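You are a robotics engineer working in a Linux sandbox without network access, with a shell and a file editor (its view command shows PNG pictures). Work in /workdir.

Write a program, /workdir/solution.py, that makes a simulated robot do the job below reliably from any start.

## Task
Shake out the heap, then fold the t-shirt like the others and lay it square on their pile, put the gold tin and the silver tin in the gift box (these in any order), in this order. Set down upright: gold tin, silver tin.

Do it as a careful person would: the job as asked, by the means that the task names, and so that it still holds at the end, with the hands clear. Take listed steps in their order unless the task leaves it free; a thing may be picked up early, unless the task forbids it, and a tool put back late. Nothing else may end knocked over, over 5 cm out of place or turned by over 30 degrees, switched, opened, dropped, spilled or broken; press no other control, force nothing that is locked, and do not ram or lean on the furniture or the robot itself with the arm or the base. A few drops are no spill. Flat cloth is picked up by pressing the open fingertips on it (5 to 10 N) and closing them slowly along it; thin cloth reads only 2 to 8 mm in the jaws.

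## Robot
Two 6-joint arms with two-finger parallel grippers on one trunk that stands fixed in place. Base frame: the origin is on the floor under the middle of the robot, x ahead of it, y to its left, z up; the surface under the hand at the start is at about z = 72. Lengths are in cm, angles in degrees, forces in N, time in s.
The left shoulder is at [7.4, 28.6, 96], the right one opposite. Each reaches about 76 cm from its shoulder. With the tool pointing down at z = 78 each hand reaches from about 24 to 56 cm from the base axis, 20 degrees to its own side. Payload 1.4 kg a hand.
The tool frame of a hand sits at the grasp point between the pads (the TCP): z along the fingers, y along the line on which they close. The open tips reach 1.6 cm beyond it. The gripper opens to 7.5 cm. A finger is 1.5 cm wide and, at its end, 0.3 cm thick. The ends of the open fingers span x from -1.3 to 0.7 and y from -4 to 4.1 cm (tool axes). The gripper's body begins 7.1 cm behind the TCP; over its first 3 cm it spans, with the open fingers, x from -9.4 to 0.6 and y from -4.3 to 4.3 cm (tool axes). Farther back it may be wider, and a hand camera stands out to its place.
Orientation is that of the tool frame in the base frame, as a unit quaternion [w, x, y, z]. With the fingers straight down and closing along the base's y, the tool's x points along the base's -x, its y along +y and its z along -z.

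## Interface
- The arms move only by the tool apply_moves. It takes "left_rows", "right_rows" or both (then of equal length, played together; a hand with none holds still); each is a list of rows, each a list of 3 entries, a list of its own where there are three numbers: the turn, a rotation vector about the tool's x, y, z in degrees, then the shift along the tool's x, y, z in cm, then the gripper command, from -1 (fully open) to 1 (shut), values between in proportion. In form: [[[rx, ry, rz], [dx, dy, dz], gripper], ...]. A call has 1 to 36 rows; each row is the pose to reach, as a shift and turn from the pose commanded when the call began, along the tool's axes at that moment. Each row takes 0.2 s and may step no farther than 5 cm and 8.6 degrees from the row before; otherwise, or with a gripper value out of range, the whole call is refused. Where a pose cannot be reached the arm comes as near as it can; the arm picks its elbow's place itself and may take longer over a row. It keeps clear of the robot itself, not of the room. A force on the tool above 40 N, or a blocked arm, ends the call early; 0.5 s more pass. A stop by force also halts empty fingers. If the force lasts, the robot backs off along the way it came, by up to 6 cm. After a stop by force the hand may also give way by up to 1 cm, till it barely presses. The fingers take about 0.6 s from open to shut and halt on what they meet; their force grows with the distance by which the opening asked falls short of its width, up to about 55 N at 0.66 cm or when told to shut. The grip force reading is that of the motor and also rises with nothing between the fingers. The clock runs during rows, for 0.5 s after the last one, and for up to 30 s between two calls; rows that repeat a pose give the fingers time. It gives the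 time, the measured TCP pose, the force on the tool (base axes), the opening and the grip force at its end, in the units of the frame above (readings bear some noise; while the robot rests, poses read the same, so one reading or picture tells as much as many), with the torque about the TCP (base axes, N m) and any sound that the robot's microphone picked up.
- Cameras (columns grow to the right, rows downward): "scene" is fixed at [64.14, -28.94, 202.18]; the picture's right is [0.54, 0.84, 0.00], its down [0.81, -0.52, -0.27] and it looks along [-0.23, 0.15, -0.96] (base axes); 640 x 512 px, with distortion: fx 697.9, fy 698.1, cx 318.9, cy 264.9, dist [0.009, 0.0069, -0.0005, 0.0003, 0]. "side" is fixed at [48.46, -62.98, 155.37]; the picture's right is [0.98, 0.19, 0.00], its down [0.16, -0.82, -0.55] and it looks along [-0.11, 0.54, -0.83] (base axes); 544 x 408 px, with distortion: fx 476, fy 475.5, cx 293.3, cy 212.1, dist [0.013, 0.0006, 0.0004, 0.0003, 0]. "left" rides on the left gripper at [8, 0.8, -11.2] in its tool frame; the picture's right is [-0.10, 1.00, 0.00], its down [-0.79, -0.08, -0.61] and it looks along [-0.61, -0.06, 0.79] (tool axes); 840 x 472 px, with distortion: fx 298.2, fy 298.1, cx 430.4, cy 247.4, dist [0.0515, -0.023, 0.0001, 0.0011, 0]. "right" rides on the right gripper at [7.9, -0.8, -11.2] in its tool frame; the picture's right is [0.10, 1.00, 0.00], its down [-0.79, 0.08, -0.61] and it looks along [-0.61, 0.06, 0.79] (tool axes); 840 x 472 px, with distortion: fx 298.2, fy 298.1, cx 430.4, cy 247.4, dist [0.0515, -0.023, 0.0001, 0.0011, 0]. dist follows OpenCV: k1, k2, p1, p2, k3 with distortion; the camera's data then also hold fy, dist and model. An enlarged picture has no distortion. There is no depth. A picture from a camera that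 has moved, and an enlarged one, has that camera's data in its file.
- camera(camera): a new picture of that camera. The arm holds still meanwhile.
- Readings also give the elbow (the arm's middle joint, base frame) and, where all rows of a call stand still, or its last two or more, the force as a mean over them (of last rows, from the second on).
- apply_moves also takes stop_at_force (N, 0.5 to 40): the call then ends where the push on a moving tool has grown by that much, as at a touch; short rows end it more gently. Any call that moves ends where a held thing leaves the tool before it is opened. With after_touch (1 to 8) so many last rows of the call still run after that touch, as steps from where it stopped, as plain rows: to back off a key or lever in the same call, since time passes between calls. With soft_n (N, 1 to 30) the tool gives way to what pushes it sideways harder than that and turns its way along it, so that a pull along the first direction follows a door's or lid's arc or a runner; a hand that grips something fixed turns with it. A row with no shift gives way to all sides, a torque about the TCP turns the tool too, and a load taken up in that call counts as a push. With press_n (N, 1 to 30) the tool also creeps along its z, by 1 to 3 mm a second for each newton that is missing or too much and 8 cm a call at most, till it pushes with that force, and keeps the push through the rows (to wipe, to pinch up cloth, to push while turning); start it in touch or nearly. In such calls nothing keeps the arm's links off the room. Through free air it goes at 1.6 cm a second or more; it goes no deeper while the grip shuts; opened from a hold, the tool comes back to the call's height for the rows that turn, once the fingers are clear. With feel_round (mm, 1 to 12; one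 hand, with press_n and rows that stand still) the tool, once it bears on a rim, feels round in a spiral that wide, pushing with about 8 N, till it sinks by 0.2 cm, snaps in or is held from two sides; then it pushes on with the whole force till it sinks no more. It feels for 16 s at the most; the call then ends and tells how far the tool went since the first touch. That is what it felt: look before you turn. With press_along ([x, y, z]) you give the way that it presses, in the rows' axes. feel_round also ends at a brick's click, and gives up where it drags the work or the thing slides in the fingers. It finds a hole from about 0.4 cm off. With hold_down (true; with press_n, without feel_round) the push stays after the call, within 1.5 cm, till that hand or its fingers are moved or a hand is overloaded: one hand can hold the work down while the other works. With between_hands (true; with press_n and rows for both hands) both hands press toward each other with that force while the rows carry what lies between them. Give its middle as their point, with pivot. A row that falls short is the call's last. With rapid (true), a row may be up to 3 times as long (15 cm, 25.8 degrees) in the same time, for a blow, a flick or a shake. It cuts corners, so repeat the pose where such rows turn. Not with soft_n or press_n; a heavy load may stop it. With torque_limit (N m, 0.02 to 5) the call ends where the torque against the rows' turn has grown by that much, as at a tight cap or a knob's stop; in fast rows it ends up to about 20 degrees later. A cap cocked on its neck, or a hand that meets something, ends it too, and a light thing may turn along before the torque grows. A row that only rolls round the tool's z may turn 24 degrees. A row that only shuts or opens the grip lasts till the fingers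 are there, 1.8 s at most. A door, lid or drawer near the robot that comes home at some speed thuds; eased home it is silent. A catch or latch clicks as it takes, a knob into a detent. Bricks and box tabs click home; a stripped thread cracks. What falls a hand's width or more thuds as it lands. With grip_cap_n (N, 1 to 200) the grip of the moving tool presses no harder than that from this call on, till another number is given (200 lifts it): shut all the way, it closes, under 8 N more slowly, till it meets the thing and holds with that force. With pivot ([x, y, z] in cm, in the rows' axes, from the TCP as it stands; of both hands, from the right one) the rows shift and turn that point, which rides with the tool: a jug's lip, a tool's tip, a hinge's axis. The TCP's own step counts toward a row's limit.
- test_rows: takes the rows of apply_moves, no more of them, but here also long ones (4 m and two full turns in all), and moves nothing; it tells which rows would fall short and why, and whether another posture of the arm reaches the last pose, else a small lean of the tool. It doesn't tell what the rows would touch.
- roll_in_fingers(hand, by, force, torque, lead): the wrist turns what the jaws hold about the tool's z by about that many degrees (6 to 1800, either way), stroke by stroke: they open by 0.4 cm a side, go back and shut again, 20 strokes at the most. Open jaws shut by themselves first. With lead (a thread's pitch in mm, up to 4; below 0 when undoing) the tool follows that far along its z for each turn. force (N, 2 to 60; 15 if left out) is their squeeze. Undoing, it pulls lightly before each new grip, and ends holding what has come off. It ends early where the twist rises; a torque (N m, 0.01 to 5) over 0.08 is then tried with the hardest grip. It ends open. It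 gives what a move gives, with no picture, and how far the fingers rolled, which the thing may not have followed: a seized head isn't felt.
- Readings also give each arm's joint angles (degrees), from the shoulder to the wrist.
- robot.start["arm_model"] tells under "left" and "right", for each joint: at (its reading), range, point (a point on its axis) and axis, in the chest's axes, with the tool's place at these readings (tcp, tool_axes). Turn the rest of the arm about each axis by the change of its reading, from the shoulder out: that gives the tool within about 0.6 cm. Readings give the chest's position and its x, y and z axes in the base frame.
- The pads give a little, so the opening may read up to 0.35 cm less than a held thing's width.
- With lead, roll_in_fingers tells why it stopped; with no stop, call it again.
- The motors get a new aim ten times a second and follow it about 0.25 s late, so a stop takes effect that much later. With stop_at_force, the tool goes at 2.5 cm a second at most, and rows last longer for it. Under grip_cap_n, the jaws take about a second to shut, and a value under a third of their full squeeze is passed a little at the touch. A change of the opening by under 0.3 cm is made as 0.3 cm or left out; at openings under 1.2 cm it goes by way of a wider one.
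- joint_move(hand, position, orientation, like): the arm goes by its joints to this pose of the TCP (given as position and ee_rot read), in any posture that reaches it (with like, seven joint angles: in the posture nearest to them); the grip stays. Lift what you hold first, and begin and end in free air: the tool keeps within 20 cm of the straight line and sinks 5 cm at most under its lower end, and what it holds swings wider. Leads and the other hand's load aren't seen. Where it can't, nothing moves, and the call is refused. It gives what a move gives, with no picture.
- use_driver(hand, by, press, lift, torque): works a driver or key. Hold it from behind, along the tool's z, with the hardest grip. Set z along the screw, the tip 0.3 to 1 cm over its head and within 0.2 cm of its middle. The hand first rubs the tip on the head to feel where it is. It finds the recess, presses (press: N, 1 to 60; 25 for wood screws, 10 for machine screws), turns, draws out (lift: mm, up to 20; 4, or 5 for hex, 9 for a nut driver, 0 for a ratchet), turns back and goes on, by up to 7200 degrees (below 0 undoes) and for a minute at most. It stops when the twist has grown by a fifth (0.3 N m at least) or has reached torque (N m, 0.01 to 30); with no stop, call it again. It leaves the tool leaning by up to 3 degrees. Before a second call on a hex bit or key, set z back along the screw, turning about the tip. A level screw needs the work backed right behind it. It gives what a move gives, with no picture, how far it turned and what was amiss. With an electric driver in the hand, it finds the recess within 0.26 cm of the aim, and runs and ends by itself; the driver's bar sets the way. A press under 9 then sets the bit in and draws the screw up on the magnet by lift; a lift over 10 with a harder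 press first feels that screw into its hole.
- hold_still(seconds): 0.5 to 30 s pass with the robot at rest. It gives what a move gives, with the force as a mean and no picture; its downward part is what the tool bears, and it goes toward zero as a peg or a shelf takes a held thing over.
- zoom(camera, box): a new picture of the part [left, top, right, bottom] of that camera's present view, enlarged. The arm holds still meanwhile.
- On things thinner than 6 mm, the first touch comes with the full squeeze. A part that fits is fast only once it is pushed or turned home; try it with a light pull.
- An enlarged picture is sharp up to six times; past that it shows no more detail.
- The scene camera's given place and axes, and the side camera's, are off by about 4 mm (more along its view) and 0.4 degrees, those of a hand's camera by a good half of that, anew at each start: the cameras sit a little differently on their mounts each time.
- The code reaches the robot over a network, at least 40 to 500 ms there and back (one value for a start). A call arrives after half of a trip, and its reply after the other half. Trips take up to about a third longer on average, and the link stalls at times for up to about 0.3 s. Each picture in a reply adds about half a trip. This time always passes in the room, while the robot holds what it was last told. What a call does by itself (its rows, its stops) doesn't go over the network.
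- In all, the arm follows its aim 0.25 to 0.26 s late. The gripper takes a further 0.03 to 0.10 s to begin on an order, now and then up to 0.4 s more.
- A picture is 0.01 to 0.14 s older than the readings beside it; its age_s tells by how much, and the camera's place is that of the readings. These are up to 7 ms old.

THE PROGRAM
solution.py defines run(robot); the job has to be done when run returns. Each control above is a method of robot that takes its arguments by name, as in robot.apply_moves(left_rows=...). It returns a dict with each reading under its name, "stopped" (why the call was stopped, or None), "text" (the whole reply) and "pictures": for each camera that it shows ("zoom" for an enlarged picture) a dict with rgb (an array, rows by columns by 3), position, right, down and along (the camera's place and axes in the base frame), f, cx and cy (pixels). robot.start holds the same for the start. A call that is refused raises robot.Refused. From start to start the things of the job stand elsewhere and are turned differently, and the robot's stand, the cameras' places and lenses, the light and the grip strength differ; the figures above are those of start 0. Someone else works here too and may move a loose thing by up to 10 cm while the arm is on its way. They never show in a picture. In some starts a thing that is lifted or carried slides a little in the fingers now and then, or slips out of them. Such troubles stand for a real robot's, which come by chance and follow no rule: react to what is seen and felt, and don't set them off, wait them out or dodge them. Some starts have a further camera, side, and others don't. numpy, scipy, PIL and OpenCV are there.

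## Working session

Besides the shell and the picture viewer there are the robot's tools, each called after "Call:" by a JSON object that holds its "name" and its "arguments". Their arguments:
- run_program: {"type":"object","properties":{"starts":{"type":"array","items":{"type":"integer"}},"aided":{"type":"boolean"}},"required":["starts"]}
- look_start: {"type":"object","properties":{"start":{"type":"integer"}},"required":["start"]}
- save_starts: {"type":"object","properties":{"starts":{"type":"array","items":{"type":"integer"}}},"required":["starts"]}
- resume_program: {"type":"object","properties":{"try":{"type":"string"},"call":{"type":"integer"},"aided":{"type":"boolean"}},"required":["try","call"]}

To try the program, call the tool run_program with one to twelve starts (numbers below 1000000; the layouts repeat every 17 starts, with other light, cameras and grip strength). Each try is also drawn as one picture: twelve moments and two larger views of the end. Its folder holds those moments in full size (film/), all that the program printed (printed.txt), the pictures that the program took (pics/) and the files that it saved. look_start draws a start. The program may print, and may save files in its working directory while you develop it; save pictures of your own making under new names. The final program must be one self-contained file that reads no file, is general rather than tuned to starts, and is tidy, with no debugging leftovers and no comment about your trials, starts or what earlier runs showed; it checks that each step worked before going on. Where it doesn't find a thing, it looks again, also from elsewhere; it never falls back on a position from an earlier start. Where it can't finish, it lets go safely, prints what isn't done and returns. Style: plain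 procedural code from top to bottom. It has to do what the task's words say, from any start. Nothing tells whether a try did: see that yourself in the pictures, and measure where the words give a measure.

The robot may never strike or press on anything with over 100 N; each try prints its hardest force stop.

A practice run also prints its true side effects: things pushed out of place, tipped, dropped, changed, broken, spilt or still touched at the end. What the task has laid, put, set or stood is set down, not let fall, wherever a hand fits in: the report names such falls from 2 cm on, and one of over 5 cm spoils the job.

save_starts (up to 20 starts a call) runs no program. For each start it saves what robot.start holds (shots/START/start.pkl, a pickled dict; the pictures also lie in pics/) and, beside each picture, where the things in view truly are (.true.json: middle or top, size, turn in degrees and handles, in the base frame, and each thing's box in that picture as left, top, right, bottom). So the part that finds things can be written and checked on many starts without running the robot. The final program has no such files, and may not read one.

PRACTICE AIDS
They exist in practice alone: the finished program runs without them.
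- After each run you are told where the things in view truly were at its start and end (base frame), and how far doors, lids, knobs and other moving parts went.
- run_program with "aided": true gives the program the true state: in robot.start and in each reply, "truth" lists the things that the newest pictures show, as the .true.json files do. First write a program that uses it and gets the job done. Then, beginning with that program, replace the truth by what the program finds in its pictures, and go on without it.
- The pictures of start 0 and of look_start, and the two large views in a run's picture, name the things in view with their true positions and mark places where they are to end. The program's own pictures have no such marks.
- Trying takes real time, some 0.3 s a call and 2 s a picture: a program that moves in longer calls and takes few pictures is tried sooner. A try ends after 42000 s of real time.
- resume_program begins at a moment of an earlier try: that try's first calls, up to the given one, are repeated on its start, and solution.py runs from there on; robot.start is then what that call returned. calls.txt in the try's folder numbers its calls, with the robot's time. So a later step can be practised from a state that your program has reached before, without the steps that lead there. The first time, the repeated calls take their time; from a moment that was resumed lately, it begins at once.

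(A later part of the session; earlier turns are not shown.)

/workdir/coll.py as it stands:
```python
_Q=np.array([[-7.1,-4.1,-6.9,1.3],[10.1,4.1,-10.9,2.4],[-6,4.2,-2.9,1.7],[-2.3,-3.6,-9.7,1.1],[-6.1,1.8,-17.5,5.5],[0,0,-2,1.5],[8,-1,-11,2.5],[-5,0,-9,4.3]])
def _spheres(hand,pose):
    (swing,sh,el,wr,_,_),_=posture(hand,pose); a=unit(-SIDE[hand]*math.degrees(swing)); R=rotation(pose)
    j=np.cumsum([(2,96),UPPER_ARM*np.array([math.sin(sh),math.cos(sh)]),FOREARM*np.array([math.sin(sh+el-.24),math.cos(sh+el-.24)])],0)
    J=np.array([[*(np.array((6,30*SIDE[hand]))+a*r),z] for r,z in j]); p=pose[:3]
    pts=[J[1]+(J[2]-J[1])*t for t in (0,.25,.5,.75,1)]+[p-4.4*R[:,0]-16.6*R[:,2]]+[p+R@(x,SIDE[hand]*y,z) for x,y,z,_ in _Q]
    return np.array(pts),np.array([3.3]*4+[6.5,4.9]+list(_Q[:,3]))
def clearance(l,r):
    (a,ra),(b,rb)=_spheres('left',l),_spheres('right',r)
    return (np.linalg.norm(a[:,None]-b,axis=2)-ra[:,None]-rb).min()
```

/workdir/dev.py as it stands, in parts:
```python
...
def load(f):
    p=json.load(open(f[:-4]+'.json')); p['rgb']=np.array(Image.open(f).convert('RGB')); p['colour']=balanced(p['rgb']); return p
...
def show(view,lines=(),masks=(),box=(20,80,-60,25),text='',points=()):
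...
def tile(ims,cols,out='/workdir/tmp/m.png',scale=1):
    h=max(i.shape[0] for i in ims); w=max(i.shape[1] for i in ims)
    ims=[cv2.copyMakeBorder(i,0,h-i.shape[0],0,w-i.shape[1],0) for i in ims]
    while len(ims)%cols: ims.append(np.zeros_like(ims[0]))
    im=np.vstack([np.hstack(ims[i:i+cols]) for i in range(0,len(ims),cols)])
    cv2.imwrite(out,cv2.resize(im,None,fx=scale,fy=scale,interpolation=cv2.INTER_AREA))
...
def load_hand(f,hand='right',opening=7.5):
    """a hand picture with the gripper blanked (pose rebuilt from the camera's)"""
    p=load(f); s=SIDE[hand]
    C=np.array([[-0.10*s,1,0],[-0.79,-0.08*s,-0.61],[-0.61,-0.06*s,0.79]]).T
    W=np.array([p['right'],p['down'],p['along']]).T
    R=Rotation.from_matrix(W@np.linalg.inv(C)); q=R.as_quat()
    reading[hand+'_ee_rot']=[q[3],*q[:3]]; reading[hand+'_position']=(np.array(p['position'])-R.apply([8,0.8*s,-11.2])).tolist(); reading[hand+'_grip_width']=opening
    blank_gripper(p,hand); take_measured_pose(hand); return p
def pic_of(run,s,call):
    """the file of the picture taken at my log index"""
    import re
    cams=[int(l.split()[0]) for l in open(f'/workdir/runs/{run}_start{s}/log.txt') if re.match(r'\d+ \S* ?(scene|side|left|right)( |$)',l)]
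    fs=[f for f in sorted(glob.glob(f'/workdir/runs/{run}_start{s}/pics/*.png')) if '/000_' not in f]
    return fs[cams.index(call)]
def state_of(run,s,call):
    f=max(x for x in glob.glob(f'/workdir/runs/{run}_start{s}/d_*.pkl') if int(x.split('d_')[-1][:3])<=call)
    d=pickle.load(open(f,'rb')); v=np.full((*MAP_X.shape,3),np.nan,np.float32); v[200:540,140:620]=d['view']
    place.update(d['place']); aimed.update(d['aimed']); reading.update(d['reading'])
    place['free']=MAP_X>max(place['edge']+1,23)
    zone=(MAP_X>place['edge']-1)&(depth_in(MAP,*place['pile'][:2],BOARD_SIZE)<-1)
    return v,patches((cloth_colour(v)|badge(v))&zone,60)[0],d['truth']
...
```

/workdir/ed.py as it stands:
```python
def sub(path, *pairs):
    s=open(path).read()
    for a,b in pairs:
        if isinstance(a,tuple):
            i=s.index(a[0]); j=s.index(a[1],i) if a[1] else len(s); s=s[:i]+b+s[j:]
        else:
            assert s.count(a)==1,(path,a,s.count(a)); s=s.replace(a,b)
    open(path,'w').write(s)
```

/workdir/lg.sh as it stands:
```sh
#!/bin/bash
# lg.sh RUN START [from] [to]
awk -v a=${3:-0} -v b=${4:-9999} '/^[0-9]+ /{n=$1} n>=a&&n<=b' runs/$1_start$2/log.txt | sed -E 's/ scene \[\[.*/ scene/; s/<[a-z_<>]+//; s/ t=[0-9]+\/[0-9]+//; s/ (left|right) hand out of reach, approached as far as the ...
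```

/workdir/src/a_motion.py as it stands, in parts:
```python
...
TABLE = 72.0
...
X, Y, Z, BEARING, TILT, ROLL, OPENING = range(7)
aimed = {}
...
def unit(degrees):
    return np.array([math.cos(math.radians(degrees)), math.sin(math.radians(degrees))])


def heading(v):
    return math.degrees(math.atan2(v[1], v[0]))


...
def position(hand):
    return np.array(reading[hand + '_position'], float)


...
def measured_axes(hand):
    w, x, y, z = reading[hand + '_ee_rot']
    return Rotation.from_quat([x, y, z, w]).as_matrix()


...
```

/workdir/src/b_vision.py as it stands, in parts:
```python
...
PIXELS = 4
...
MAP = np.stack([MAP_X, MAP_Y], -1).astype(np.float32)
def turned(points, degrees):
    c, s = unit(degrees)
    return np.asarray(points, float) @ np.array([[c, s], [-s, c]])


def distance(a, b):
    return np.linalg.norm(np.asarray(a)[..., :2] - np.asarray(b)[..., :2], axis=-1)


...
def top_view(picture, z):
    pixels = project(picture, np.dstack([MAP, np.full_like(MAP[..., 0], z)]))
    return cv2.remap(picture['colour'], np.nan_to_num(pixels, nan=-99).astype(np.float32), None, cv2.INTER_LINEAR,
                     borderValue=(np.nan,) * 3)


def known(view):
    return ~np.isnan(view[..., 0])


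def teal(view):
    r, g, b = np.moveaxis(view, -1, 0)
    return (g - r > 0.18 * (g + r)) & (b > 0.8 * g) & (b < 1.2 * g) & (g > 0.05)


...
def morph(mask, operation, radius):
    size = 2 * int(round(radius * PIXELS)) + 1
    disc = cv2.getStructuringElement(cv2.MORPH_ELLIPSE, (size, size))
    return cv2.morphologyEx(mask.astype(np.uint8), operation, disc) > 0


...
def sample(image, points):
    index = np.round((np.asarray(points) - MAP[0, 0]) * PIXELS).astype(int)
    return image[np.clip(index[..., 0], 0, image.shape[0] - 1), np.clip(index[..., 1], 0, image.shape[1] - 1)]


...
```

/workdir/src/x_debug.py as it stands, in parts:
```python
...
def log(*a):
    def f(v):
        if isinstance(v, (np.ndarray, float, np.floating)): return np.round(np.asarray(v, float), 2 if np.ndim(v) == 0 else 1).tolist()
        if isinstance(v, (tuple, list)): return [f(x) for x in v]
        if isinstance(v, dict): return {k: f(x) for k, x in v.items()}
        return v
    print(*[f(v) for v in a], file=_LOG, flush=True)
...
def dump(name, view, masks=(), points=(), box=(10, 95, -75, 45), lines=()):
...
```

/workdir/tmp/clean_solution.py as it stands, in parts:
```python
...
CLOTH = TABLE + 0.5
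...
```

View /workdir/tmp/m.png

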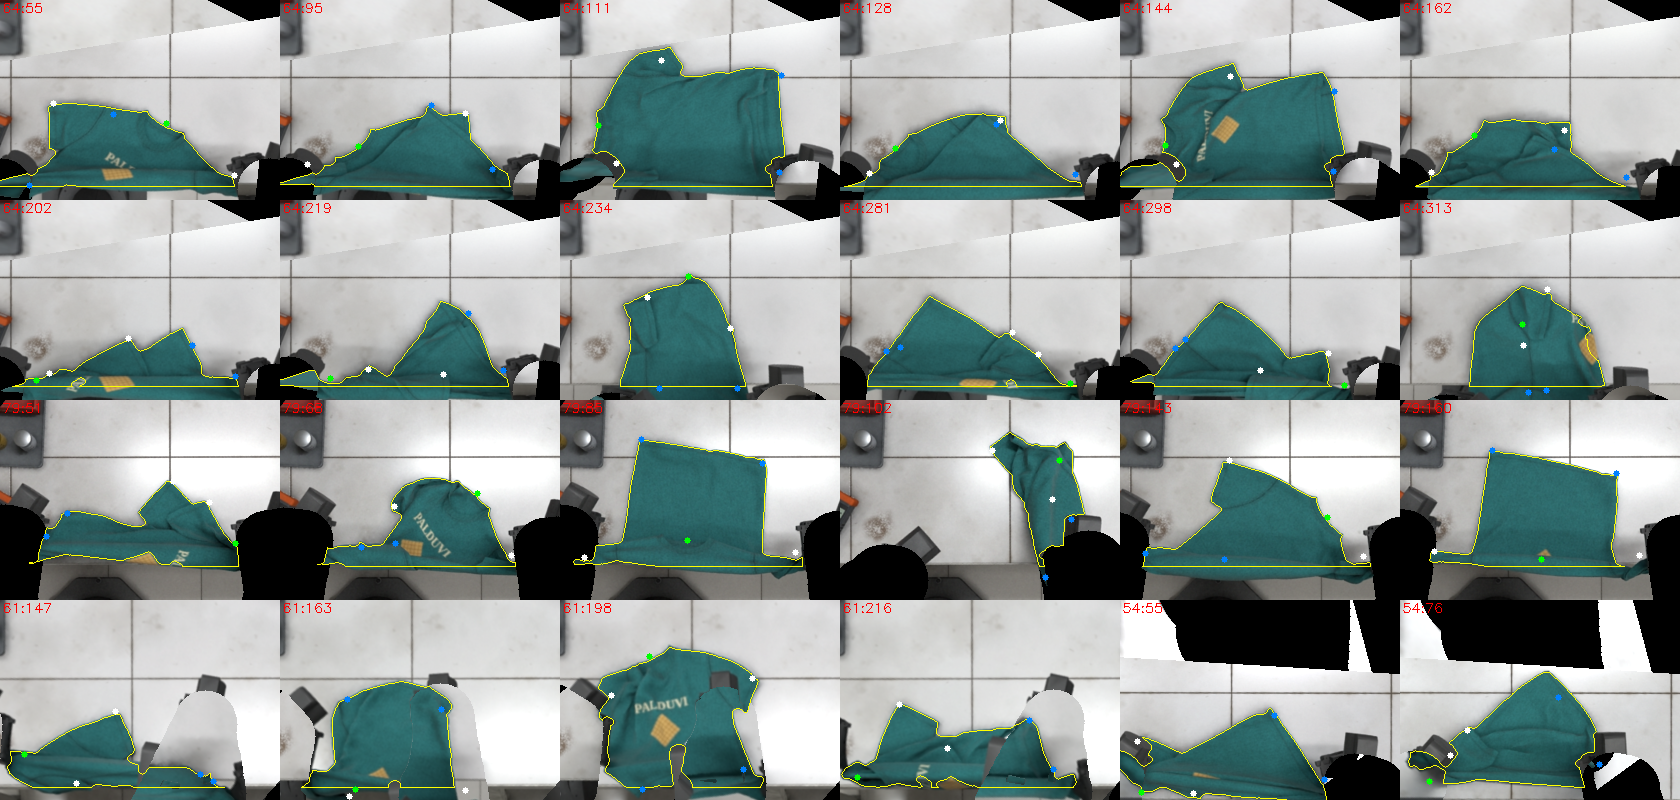

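```bash
cd /workdir && W=190 ./lg.sh 058 79 85 102 | grep -v let_go; W=150 ./lg.sh 058 64 95 162 | grep -E "take|misfit [lr]|LAID|pinch.*w0"
```

```text
85 see_shirt scene
LAID 48.17 ['S3:6', 'S2:3']
hem? 31.11 True True
86 lower l 40.0,5.1,76.0,-36,0,24 e-1.1,1.2,-0.6 6° F-1,-2,2 w0.38 | r 40.0,-39.1,76.0,-15,0,27 e-0.5,-1.1,-0.1 5° F-1,4,0 w0.36
take left H0:0
89 pinch l 60.9,-3.0,78.4,-31,48,0 e0.8,-0.3,1.9 1° F-1,-1,0 w7.49
90 measure_misfit left
misfit left [62.0, -3.6] [1.5, -4.0] 14.79
91 pinch l 62.4,-7.0,76.6,-31,48,0 e-0.2,0.2,-0.4 1° F-4,2,1 w3.02
92 pinch l 62.4,-7.0,75.9,-31,48,0 e0.6,-0.8,-0.2 3° F3,-3,0 w0.10
take right H1:1
95 pinch r 57.1,-31.5,78.9,-2,12,0 e0.2,-0.2,1.6 1° F-1,-1,0 w7.50
96 measure_misfit right
misfit right [57.4, -31.6] [0.8, -2.2] 34.87
97 pinch r 57.8,-33.8,77.1,-2,12,0 e-0.3,0.4,-0.4 0° F-2,0,0 w2.94
98 pinch r 57.8,-33.8,76.4,-2,12,0 e-0.0,-0.0,-1.5 1° F3,0,0 w0.25
99 carry l 48.0,-0.7,123.0,-36,70,24 e-0.2,0.4,-1.5 1° F-1,1,-2 w0.10 | r 48.0,-33.3,123.0,-4,58,16 e0.6,-0.0,-0.1 2° F-1,0,-3 w0.25
100 shake l 48.0,-0.7,123.0,-36,70,24 e-0.3,0.2,-0.0 1° F-1,2,-2 w0.10 | r 48.0,-33.3,123.0,-4,58,16 e0.1,-0.2,0.8 1° F-1,0,-4 w0.25
101 carry l 28.0,-0.7,90.0,-54,-4,42 e-0.2,0.2,-0.2 2° F-0,-0,0 w0.10 | r 28.0,-33.3,90.0,-9,-6,21 e0.6,-0.3,0.5 1° F0,2,-0 w0.25
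102 see_shirt scene
LAID 32.6 ['H1:33', 'H1:2']
collar [65.8, -20.0] 433.31
LAID 48.87 ['S2:6', 'H0:6']
take right H1:1
101 measure_misfit right
misfit right [45.0, -19.8] [0.5, 0.2] 29.3
103 pinch r 45.5,-19.6,76.4,15,0,0 e-0.8,-0.0,-1.6 2° F1,1,-1 w0.17
LAID 41.05 ['S2:8', 'H1:5']
take left S3:5
117 measure_misfit left
misfit left [59.1, -3.6] [0.5, 1.0] 26.49
119 pinch l 58.7,-2.0,76.0,-32,40,0 e-0.5,0.3,-2.2 1° F1,-0,-0 w0.26
LAID 53.27 ['S3:8', 'H1:6']
take right H0:4
134 measure_misfit right
misfit right [43.7, -17.9] [0.5, 0.2] 24.25
136 pinch r 44.2,-17.7,76.4,18,0,0 e-0.7,-0.4,-1.7 1° F2,0,-1 w0.20
LAID 40.85 ['S3:8', 'H0:5']
take left S2:3
150 measure_misfit left
misfit left [55.5, -8.3] [0.8, 1.2] 30.29
152 pinch l 55.5,-6.5,76.0,-38,40,0 e-0.3,0.2,-1.9 1° F2,-1,-1 w0.23
LAID 51.17 ['S2:5', 'H0:6']
```

```bash
cd /workdir && python3 - <<'E'
import re,glob,numpy as np
# misfit by start and hand, in radial / tangential terms, for take_tip pinches
for d in sorted(glob.glob('runs/058_start*')):
    R={'left':[], 'right':[]}; fn=''; empt={'l':[], 'r':[]}
    for l in open(d+'/log.txt'):
        m=re.match(r'\d+ pinch<(\w+)',l)
        if m: fn=m[1]
        m=re.match(r'misfit (\w+) \[(.*), (.*)\] \[(.*), (.*)\]',l)
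        if m and fn=='take_tip':
            x,y,a,b=map(float,m.groups()[1:]); u=np.array([x-6,y-30*(1 if m[1]=='left' else -1)]); r=np.hypot(*u); u/=r
            R[m[1]].append((r,a*u[0]+b*u[1],-a*u[1]+b*u[0]))
        for h,w in re.findall(r'([lr]) [-0-9.,]+ e[^w]*w(0\.[01]\d)',l): empt[h].append(w[2:])
    print(d[-2:],*['%s n%d rad %.1f±%.1f tan %.1f±%.1f'%(h[0],len(v),*[f(np.array(v)[:,i]) for i in(1,2) for f in(np.mean,np.std)]) for h,v in R.items()],{h:' '.join(sorted(set(v))) for h,v in empt.items()})
E
```

```text
54 l n13 rad -0.2±0.5 tan -0.8±0.5 r n17 rad 0.0±0.4 tan 0.4±0.6 {'l': '17', 'r': '00 13 17'}
57 l n2 rad 1.1±0.7 tan -0.7±0.3 r n2 rad 0.6±0.2 tan 0.8±0.3 {'l': '', 'r': '00'}
59 l n2 rad 1.1±0.8 tan -1.2±0.1 r n2 rad -0.1±0.4 tan -0.4±0.8 {'l': '17', 'r': '00'}
60 l n7 rad -1.1±0.6 tan 0.5±0.6 r n10 rad 1.4±0.9 tan 1.6±0.6 {'l': '16 17 18', 'r': '00 07 08'}
61 l n11 rad 1.6±0.6 tan -0.6±0.7 r n12 rad 1.8±1.1 tan 0.6±0.7 {'l': '', 'r': '00 17'}
64 l n13 rad 0.4±0.4 tan 0.7±0.4 r n13 rad 0.6±0.5 tan 0.2±0.7 {'l': '17', 'r': '17'}
65 l n4 rad 1.5±1.1 tan -0.8±1.2 r n2 rad 1.0±0.2 tan 0.6±0.2 {'l': '00 17', 'r': '00'}
66 l n2 rad -0.0±0.2 tan -1.2±0.1 r n2 rad -0.3±0.3 tan -0.1±0.7 {'l': '', 'r': '00'}
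69 l n8 rad 1.6±0.8 tan -1.7±0.8 r n11 rad -0.3±0.8 tan -0.4±0.5 {'l': '16', 'r': '00'}
72 l n11 rad 3.6±1.4 tan -2.0±1.4 r n12 rad 0.6±0.9 tan 0.3±1.0 {'l': '00 10 14 17', 'r': '17'}
79 l n10 rad 3.3±1.1 tan -2.1±0.6 r n8 rad 0.7±0.7 tan -0.5±1.5 {'l': '00 10', 'r': '00'}
80 l n5 rad 0.6±0.4 tan -1.2±0.8 r n6 rad 0.7±0.7 tan -0.4±0.5 {'l': '14 17', 'r': '00 19'}
```

```bash
cd /workdir && cat > tmp/reg.py <<'E'
exec(open('/workdir/dev.py').read())
import re
from scipy.ndimage import map_coordinates
def looks(run,s):
    fn='';n=0;out=[];last=0
    for l in open(f'/workdir/runs/{run}_start{s}/log.txt'):
        m=re.match(r'(\d+) (\S+)',l)
        if m:
            n=int(m[1])
            if m[2].startswith('pinch<'):
                fn=m[2][6:]
                for h,w in re.findall(r'([lr]) [-0-9.,]+ e[^w]*w(\d\.\d\d)',l):
                    for o in out[::-1]:
                        if o['hand'][0]==h:
                            if n-o['n']<=3 and float(w)<2: o['gap']=float(w)
                            break
        m=re.match(r'misfit (\w+) \[(.*), (.*)\] \[(.*), (.*)\]',l)
        if m: out.append(dict(n=n,fn=fn,hand=m[1],spot=np.float64(m.groups()[1:3]),mis=np.float64(m.groups()[3:5]),gap=-1))
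    return out
def fit(picture,hand,view,spot,level,rough,R=16,sig=(4,4,4,1,1,.5),k=1):
    seen=top_view(picture,level)
    a,b=(~morph(~teal(v)&known(v),cv2.MORPH_CLOSE,0.5) for v in(seen,view))
    border=morph(a,cv2.MORPH_GRADIENT,0.25)&morph(known(seen),cv2.MORPH_ERODE,1)&(distance(MAP,spot+rough)<R)
    P=MAP[border][::3]; P=P[sample(morph(known(view),cv2.MORPH_ERODE,1.5),P-rough)]
    D=(cv2.distanceTransform(np.uint8(b),cv2.DIST_L2,5)-cv2.distanceTransform(np.uint8(~b),cv2.DIST_L2,5))/PIXELS
    ax=measured_axes(hand); wrist=position(hand)-ax@(3,0,20); tip=position(hand)+1.6*ax[:,2]
    pts=np.vstack([tip,picture['position'],np.c_[P,np.full(len(P),level)]])
    def moved(e):
        q=wrist+e[3:]+Rotation.from_rotvec(e[:3],degrees=True).apply(pts-wrist)
        return q[0],q[1,:2]+(q[2:,:2]-q[1,:2])*(level-q[1,2])/(q[2:,2:]-q[1,2])
    def faults(e):
        d=map_coordinates(D,((moved(e)[1]-MAP[0,0])*PIXELS).T,order=1,mode='nearest')
        return np.append(k*0.5*d/np.hypot(d,.5),e/np.array(sig))
    r=min((least_squares(faults,x0,x_scale=sig,diff_step=None) for x0 in (np.array([0,0,0,*-rough,0.]),np.array([-rough[1]*1.5,rough[0]*1.5,0,0,0,0.]))),key=lambda r:r.cost)
    t,Q=moved(r.x)
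    return r.x,t-tip,Q,np.median(abs(map_coordinates(D,((Q-MAP[0,0])*PIXELS).T,order=1)))
if __name__=='__main__':
  ims=[]
  for s in map(int,sys.argv[2:]):
    for o in looks('058',s):
        if not re.search(sys.argv[1],o['fn']+o['hand']): continue
        view,sh,t=state_of('058',s,o['n']); p=load_hand(pic_of('058',s,o['n']),o['hand'])
        level=TABLE+1.5 if 'gen' in o['fn'] else CLOTH
        e,d,Q,res=fit(p,o['hand'],view,o['spot'],level,o['mis'])
        b=aimed[o['hand']][BEARING]
        print(s,o['n'],o['fn'][:9],o['hand'][0],'tilt %.0f'%aimed[o['hand']][TILT],'old',np.round(turned(o['mis'],-b),1),'new',np.round(turned(-d[:2],-b),1),'dz %.1f'%d[2],'rot',np.round([*turned(e[:2],-b),e[2]],1),'t',np.round(e[3:],1),'res %.2f'%res,'gap',o['gap'])
        im=show(view,box=(25,70,-40,20),text=f"{s}:{o['n']}")
        for q in Q: im[np.clip(int((70-q[0])*4),0,179),np.clip(int((20-q[1])*4),0,239)]=(0,0,255)
        ims.append(im)
  tile(ims,5,scale=1.4)
E
python3 tmp/reg.py side_lineleft 57 59 60 61 65 66 69 72 79 80
```

```text
57 90 take_side l tilt 29 old [ 1.9 -1.1] new [ 0.9 -0.7] dz -0.6 rot [ 2.1  2.5 -0.7] t [-0.1  0.1 -0.3] res 0.32 gap 0.72
59 100 take_side l tilt 32 old [ 0.  -1.9] new [-0.1 -1.3] dz -0.2 rot [ 3.5 -0.2 -0.6] t [-0.   0.1 -0.2] res 0.27 gap 0.73
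60 165 take_side l tilt 16 old [1.2 0.7] new [0.7 0.4] dz -0.1 rot [-1.   1.7  0.2] t [-0.1 -0.  -0. ] res 0.61 gap 0.81
60 328 take_side l tilt 16 old [0.8 0.8] new [0.3 0.4] dz -0.3 rot [-1.2  1.1  0.5] t [ 0.   0.1 -0.3] res 0.34 gap 0.83
61 94 take_side l tilt 17 old [ 1.7 -0.7] new [ 0.9 -0.5] dz -0.3 rot [1.1 2.8 0.2] t [ 0.1  0.1 -0.1] res 0.29 gap 0.68
61 350 take_side l tilt 22 old [ 2.  -0.8] new [ 0.9 -0.8] dz -0.8 rot [0.3 1.1 0.1] t [-0.7  0.5 -0.7] res 0.30 gap 0.68
65 112 take_side l tilt 15 old [ 2.2 -0.1] new [ 1.  -0.3] dz -0.6 rot [0.6 3.2 0.3] t [ 0.2  0.2 -0.4] res 0.28 gap 0.77
66 100 take_side l tilt 24 old [-0.5 -0.1] new [-0.5 -0.2] dz 0.1 rot [ 0.1 -0.8  0.8] t [ 0.2  0.2 -0. ] res 0.36 gap 0.55
69 134 take_side l tilt 31 old [ 1.4 -2.3] new [ 0.5 -1.2] dz -0.3 rot [ 3.5  1.9 -0.4] t [ 0.1  0.1 -0.1] res 0.42 gap 0.43
69 307 take_side l tilt 29 old [ 1.7 -1.4] new [ 1.  -0.8] dz -0.4 rot [2.4 2.7 0.1] t [-0.  -0.1 -0.1] res 0.56 gap 0.39
72 116 take_side l tilt 24 old [ 2.7 -2.6] new [ 1.8 -1.6] dz -0.3 rot [ 4.3  4.7 -0.5] t [-0.1  0.   0.1] res 0.56 gap 0.24
72 236 take_side l tilt 27 old [ 3.  -2.9] new [ 1.7 -1.9] dz -0.4 rot [ 5.1  4.2 -0.1] t [-0.2 -0.1  0. ] res 0.37 gap 0.14
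79 208 take_side l tilt 31 old [ 2.2 -2.3] new [ 0.9 -1.5] dz -0.6 rot [3.7 2.6 0.3] t [ 0.   0.2 -0.2] res 0.47 gap 0.61
80 108 take_side l tilt 20 old [ 0.8 -1. ] new [ 0.2 -0.9] dz -0.4 rot [1.5 1.  0.2] t [ 0.1  0.4 -0.3] res 0.29 gap 0.74
80 319 take_side l tilt 15 old [ 0.8 -0.8] new [ 0.2 -0.9] dz -0.5 rot [1.2 0.8 0.4] t [-0.1  0.5 -0.5] res 0.24 gap 0.7
```

View /workdir/tmp/m.png

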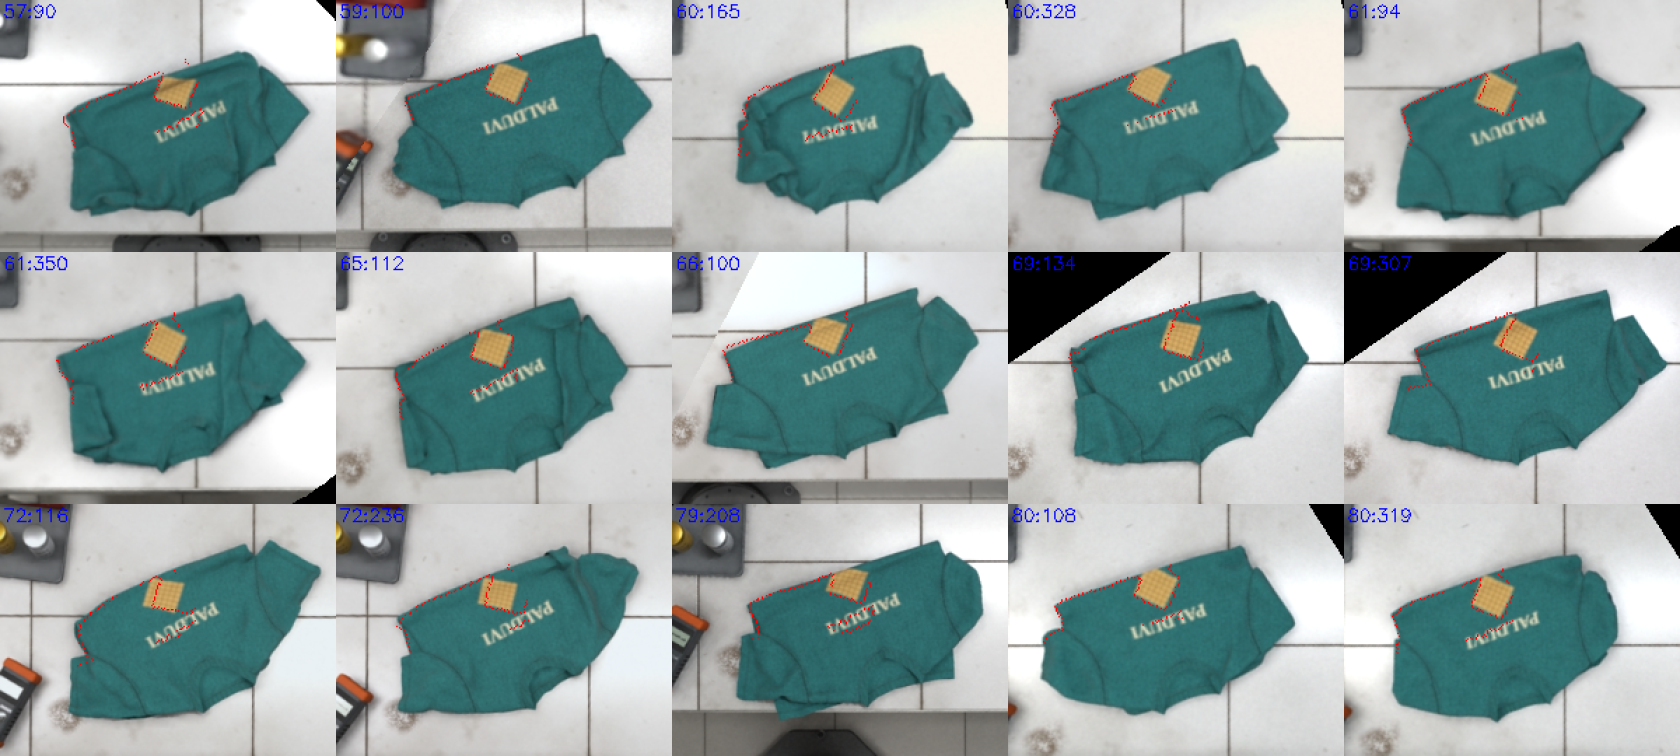

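```bash
cd /workdir && python3 - <<'E'
from ed import sub
sub('tmp/reg.py',
 ("border=morph(a,cv2.MORPH_GRADIENT,0.25)&","border=a&~morph(a,cv2.MORPH_ERODE,0.25)&"),
 ("P=MAP[border][::3]","P=MAP[border]"),
 ("cv2.DIST_L2,5))/PIXELS\n","cv2.DIST_L2,5))/PIXELS\n    D=cv2.GaussianBlur(np.float64(D-.125*np.sign(D)-.125),(0,0),1)\n"),
 (("    def faults(e):","    t,Q=moved"),"""    def faults(e,c):
        d=map_coordinates(D,((moved(e)[1]-MAP[0,0])*PIXELS).T,order=1,mode='nearest')
        return np.append(k*c*d/np.hypot(d,c),e/np.array(sig))
    x=np.array([0,0,0,*-rough,0.])
    for c in (3,1,.5): r=least_squares(faults,x,x_scale=sig,args=(c,)); x=r.x
"""))
E
python3 tmp/reg.py side_lineleft 57 59 60 61 65 66 69 72 79 80
```

```text
57 90 take_side l tilt 29 old [ 1.9 -1.1] new [ 0.6 -0.7] dz -0.8 rot [ 2.5  3.1 -1.9] t [ 0.4  0.2 -0.5] res 0.12 gap 0.72
59 100 take_side l tilt 32 old [ 0.  -1.9] new [-0.3 -1.2] dz -0.3 rot [ 4.   0.4 -1.5] t [ 0.4  0.1 -0.3] res 0.07 gap 0.73
60 165 take_side l tilt 16 old [1.2 0.7] new [0.3 0.2] dz -0.7 rot [-0.3  2.9  2.9] t [ 0.9 -0.  -0.5] res 0.18 gap 0.81
60 328 take_side l tilt 16 old [0.8 0.8] new [0.  0.5] dz -0.8 rot [-0.4  0.9  1.3] t [ 0.4 -0.3 -0.8] res 0.10 gap 0.83
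61 94 take_side l tilt 17 old [ 1.7 -0.7] new [ 0.9 -0.7] dz -0.6 rot [1.7 2.  0.8] t [-0.1 -0.  -0.5] res 0.11 gap 0.68
61 350 take_side l tilt 22 old [ 2.  -0.8] new [ 0.7 -0.8] dz -0.9 rot [1.7 2.9 0.8] t [ 0.4  0.2 -0.6] res 0.12 gap 0.68
65 112 take_side l tilt 15 old [ 2.2 -0.1] new [ 1.  -0.3] dz -0.7 rot [1.  3.  0.7] t [ 0.2 -0.  -0.6] res 0.14 gap 0.77
66 100 take_side l tilt 24 old [-0.5 -0.1] new [-0.4 -0.4] dz -0.2 rot [-0.3 -0.6  3.8] t [ 0.2  0.2 -0.2] res 0.12 gap 0.55
69 134 take_side l tilt 31 old [ 1.4 -2.3] new [ 0.1 -1.6] dz -0.8 rot [4.4 2.3 0.3] t [ 0.7  0.1 -0.5] res 0.14 gap 0.43
69 307 take_side l tilt 29 old [ 1.7 -1.4] new [ 0.2 -1.4] dz -1.0 rot [4.1 3.4 1. ] t [ 1.   0.1 -0.6] res 0.15 gap 0.39
72 116 take_side l tilt 24 old [ 2.7 -2.6] new [ 0.8 -2.5] dz -1.4 rot [5.7 4.1 2.8] t [ 0.7  0.4 -1.1] res 0.18 gap 0.24
72 236 take_side l tilt 27 old [ 3.  -2.9] new [ 2.  -1.7] dz -0.2 rot [ 4.1  3.3 -3.4] t [-0.9  0.3  0.2] res 0.19 gap 0.14
79 208 take_side l tilt 31 old [ 2.2 -2.3] new [ 0.6 -2.1] dz -0.9 rot [3.2 3.3 1.5] t [ 0.5  0.8 -0.5] res 0.10 gap 0.61
80 108 take_side l tilt 20 old [ 0.8 -1. ] new [ 0.1 -0.9] dz -0.5 rot [1.7 1.7 0.7] t [ 0.4  0.3 -0.4] res 0.10 gap 0.74
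80 319 take_side l tilt 15 old [ 0.8 -0.8] new [ 0.1 -0.8] dz -0.5 rot [2.  1.3 0.7] t [ 0.3  0.2 -0.5] res 0.11 gap 0.7
```

View /workdir/tmp/m.png

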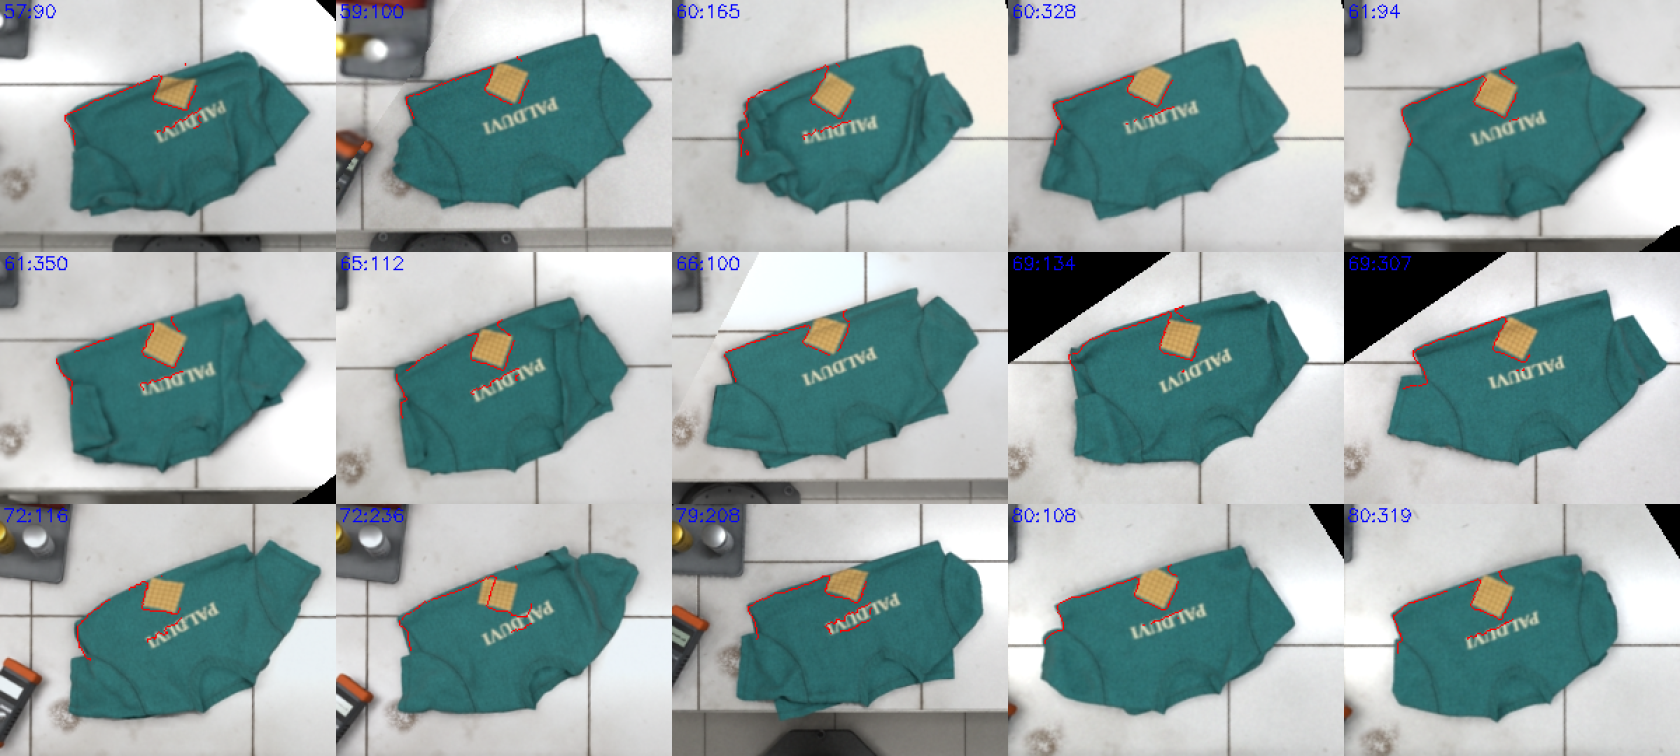

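```bash
cd /workdir && cat > tmp/reg2.py <<'E'
__name__='x'; exec(open('/workdir/tmp/reg.py').read())
rows=[]
for s in map(int,sys.argv[2:]):
    for o in looks('058',s):
        try: view,sh,t=state_of('058',s,o['n']); p=load_hand(pic_of('058',s,o['n']),o['hand'])
        except Exception as e: print(s,o['n'],e); continue
        level=TABLE+1.5 if 'gen' in o['fn'] else CLOTH
        e,d,Q,res=fit(p,o['hand'],view,o['spot'],level,o['mis'])
        ax=measured_axes(o['hand']); b=heading(ax[:2,1])-90; tilt=math.degrees(math.atan2(ax[:2,2]@unit(b),-ax[2,2]))
        rows.append(dict(s=s,**o,tilt=tilt,old=turned(o['mis'],-b),new=turned(-d[:2],-b),dz=d[2],rot=[*turned(e[:2],-b),e[2]],res=res,N=len(Q)))
pickle.dump(rows,open(f'tmp/reg{sys.argv[1]}.pkl','wb'))
E
(OMP_NUM_THREADS=1 python3 tmp/reg2.py a 54 57 59 60 61 64 & OMP_NUM_THREADS=1 python3 tmp/reg2.py b 65 66 69 72 79 80; wait) 2>&1 | tail -5
cat > tmp/reg3.py <<'E'
import pickle,numpy as np
R=pickle.load(open('tmp/rega.pkl','rb'))+pickle.load(open('tmp/regb.pkl','rb'))
def cls(r): return r['fn'][:9]+(r['hand'][0] if r['fn']!='take_tip' else ' t%d'%(min(max(r['tilt'],0),44)//15*15))
for c in sorted({cls(r) for r in R}):
    A=[r for r in R if cls(r)==c]; G=[r for r in A if r['res']<0.2 and r['N']>80]
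    if len(G)<4: print(c,len(A),len(G)); continue
    o,n,t=(np.array([r[k] for r in G]) for k in('old','new','tilt')); out=''
    for i in(0,1):
        k=np.polyfit(o[:,i],n[:,i],1); f=(0.75-0.01*t) if i==0 else 0.75
        out+=' | over %.1f±%.1f fit %.2f%+.2f; shrunk %.1f±%.1f'%((o-n)[:,i].mean(),(o-n)[:,i].std(),*k,(f*o[:,i]-n[:,i]).mean(),(f*o[:,i]-n[:,i]).std())
    print(c,len(G),'/',len(A),'tilt %.0f'%t.mean(),'dz %.1f'%np.mean([r['dz'] for r in G]),out)
for r in R:
    if 'gen' in r['fn']: print(r['s'],r['n'],r['hand'][0],'t%.0f'%r['tilt'],r['old'].round(1),r['new'].round(1),'dz %.1f res %.2f'%(r['dz'],r['res']),r['gap'])
E
python3 tmp/reg3.py
```

```text
69 426 list index out of range
79 347 list index out of range
<genexpr>l 9 0
<genexpr>r 8 / 9 tilt 20 dz -0.4  | over 0.3±0.3 fit 0.82-0.21; shrunk 0.1±0.4 | over 0.0±0.2 fit 0.82+0.06; shrunk -0.1±0.1
take_sidel 15 / 15 tilt 23 dz -0.7  | over 1.0±0.5 fit 0.55-0.35; shrunk 0.3±0.2 | over -0.2±0.5 fit 0.66-0.22; shrunk 0.1±0.3
take_sider 15 0
take_tip t0 87 / 127 tilt 4 dz -0.1  | over 0.2±0.4 fit 0.68+0.02; shrunk -0.0±0.2 | over 0.0±0.2 fit 0.81-0.01; shrunk -0.0±0.1
take_tip t15 12 / 29 tilt 20 dz -0.1  | over 0.3±0.4 fit 0.74-0.13; shrunk -0.0±0.3 | over -0.2±0.3 fit 0.77-0.01; shrunk 0.0±0.2
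take_tip t30 15 / 29 tilt 38 dz -0.9  | over 1.4±1.0 fit 0.53+0.14; shrunk -0.7±0.6 | over -0.2±0.5 fit 0.52-0.54; shrunk 0.2±0.4
turn_overl 15 / 16 tilt 1 dz 0.0  | over 0.4±0.4 fit 0.83-0.13; shrunk 0.0±0.3 | over -0.0±0.2 fit 0.69-0.05; shrunk 0.0±0.1
turn_overr 16 / 16 tilt 0 dz -0.1  | over 0.3±0.4 fit 0.70-0.07; shrunk 0.1±0.2 | over 0.0±0.1 fit 0.76-0.00; shrunk 0.0±0.1
57 187 r t20 [0.8 0.2] [0.4 0.1] dz -0.1 res 0.22 0.79
57 191 l t20 [-0.5 -0.1] [-0.5  0.3] dz -0.0 res 0.68 0.77
59 175 r t20 [-0.3  1. ] [-0.3  0.9] dz -0.1 res 0.11 0.73
59 179 l t21 [ 1.9 -0.4] [ 1.2 -0.3] dz -0.7 res 0.36 0.79
60 392 r t21 [2.5 1.7] [1.8 1.5] dz -0.7 res 0.09 0.62
60 396 l t33 [-2.2 -0.2] [-0.8 -0.4] dz 0.2 res 0.40 0.18
61 421 r t19 [1.7 1. ] [1.5 0.7] dz -0.2 res 0.08 0.77
61 425 l t20 [0.7 1. ] [0.8 0.8] dz -0.2 res 0.25 0.68
65 181 r t20 [ 0.7 -0.2] [ 0.3 -0.2] dz -0.4 res 0.14 0.45
65 185 l t20 [-0.2  0.5] [-0.2  0.4] dz -0.5 res 0.31 0.73
66 184 r t20 [0.6 1.1] [0.4 1.1] dz -0.6 res 0.13 0.67
66 188 l t20 [ 1.5 -0.9] [ 1.  -0.8] dz -0.3 res 0.29 0.78
69 385 r t18 [-1.5  0.4] [-1.5  0.3] dz -0.1 res 0.13 0.62
69 389 l t19 [1.2 0. ] [ 1.1 -0.3] dz -0.2 res 0.31 0.82
79 306 r t19 [ 0.5 -0.7] [-0.2 -0.4] dz -0.6 res 0.12 0.44
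79 310 l t21 [3.4 0.8] [0.2 1. ] dz 0.1 res 0.33 0.78
80 394 r t20 [-0.4 -0.3] [-0.4 -0.1] dz -0.6 res 0.15 0.48
80 398 l t20 [ 1.5 -0.5] [0.6 0.5] dz -0.2 res 0.34 0.82
```

```bash
cd /workdir && cat > tmp/reg4.py <<'E'
__name__='x'; exec(open('/workdir/tmp/reg.py').read())
ims=[]
for s in map(int,sys.argv[2:]):
    for o in looks('058',s):
        if not re.search(sys.argv[1],o['fn']+o['hand']): continue
        try: view,sh,t=state_of('058',s,o['n'])
        except IndexError: continue
        p=load_hand(pic_of('058',s,o['n']),o['hand']); c=np.round(o['spot']).astype(int)
        v=top_view(p,TABLE+1.5 if 'gen' in o['fn'] else CLOTH)**0.7
        m=sample(teal(view),MAP-o['mis'])
        ims.append(show(v,masks=[m],box=(c[0]-14,c[0]+24,c[1]-20,c[1]+18),text=f"{s}:{o['n']}",points=[o['spot']+o['mis']]))
tile(ims,5,scale=2.1)
E
python3 tmp/reg4.py side_lineright 57 59 60 61 65 66 69 72 79 80
```

```text
(no output)
```

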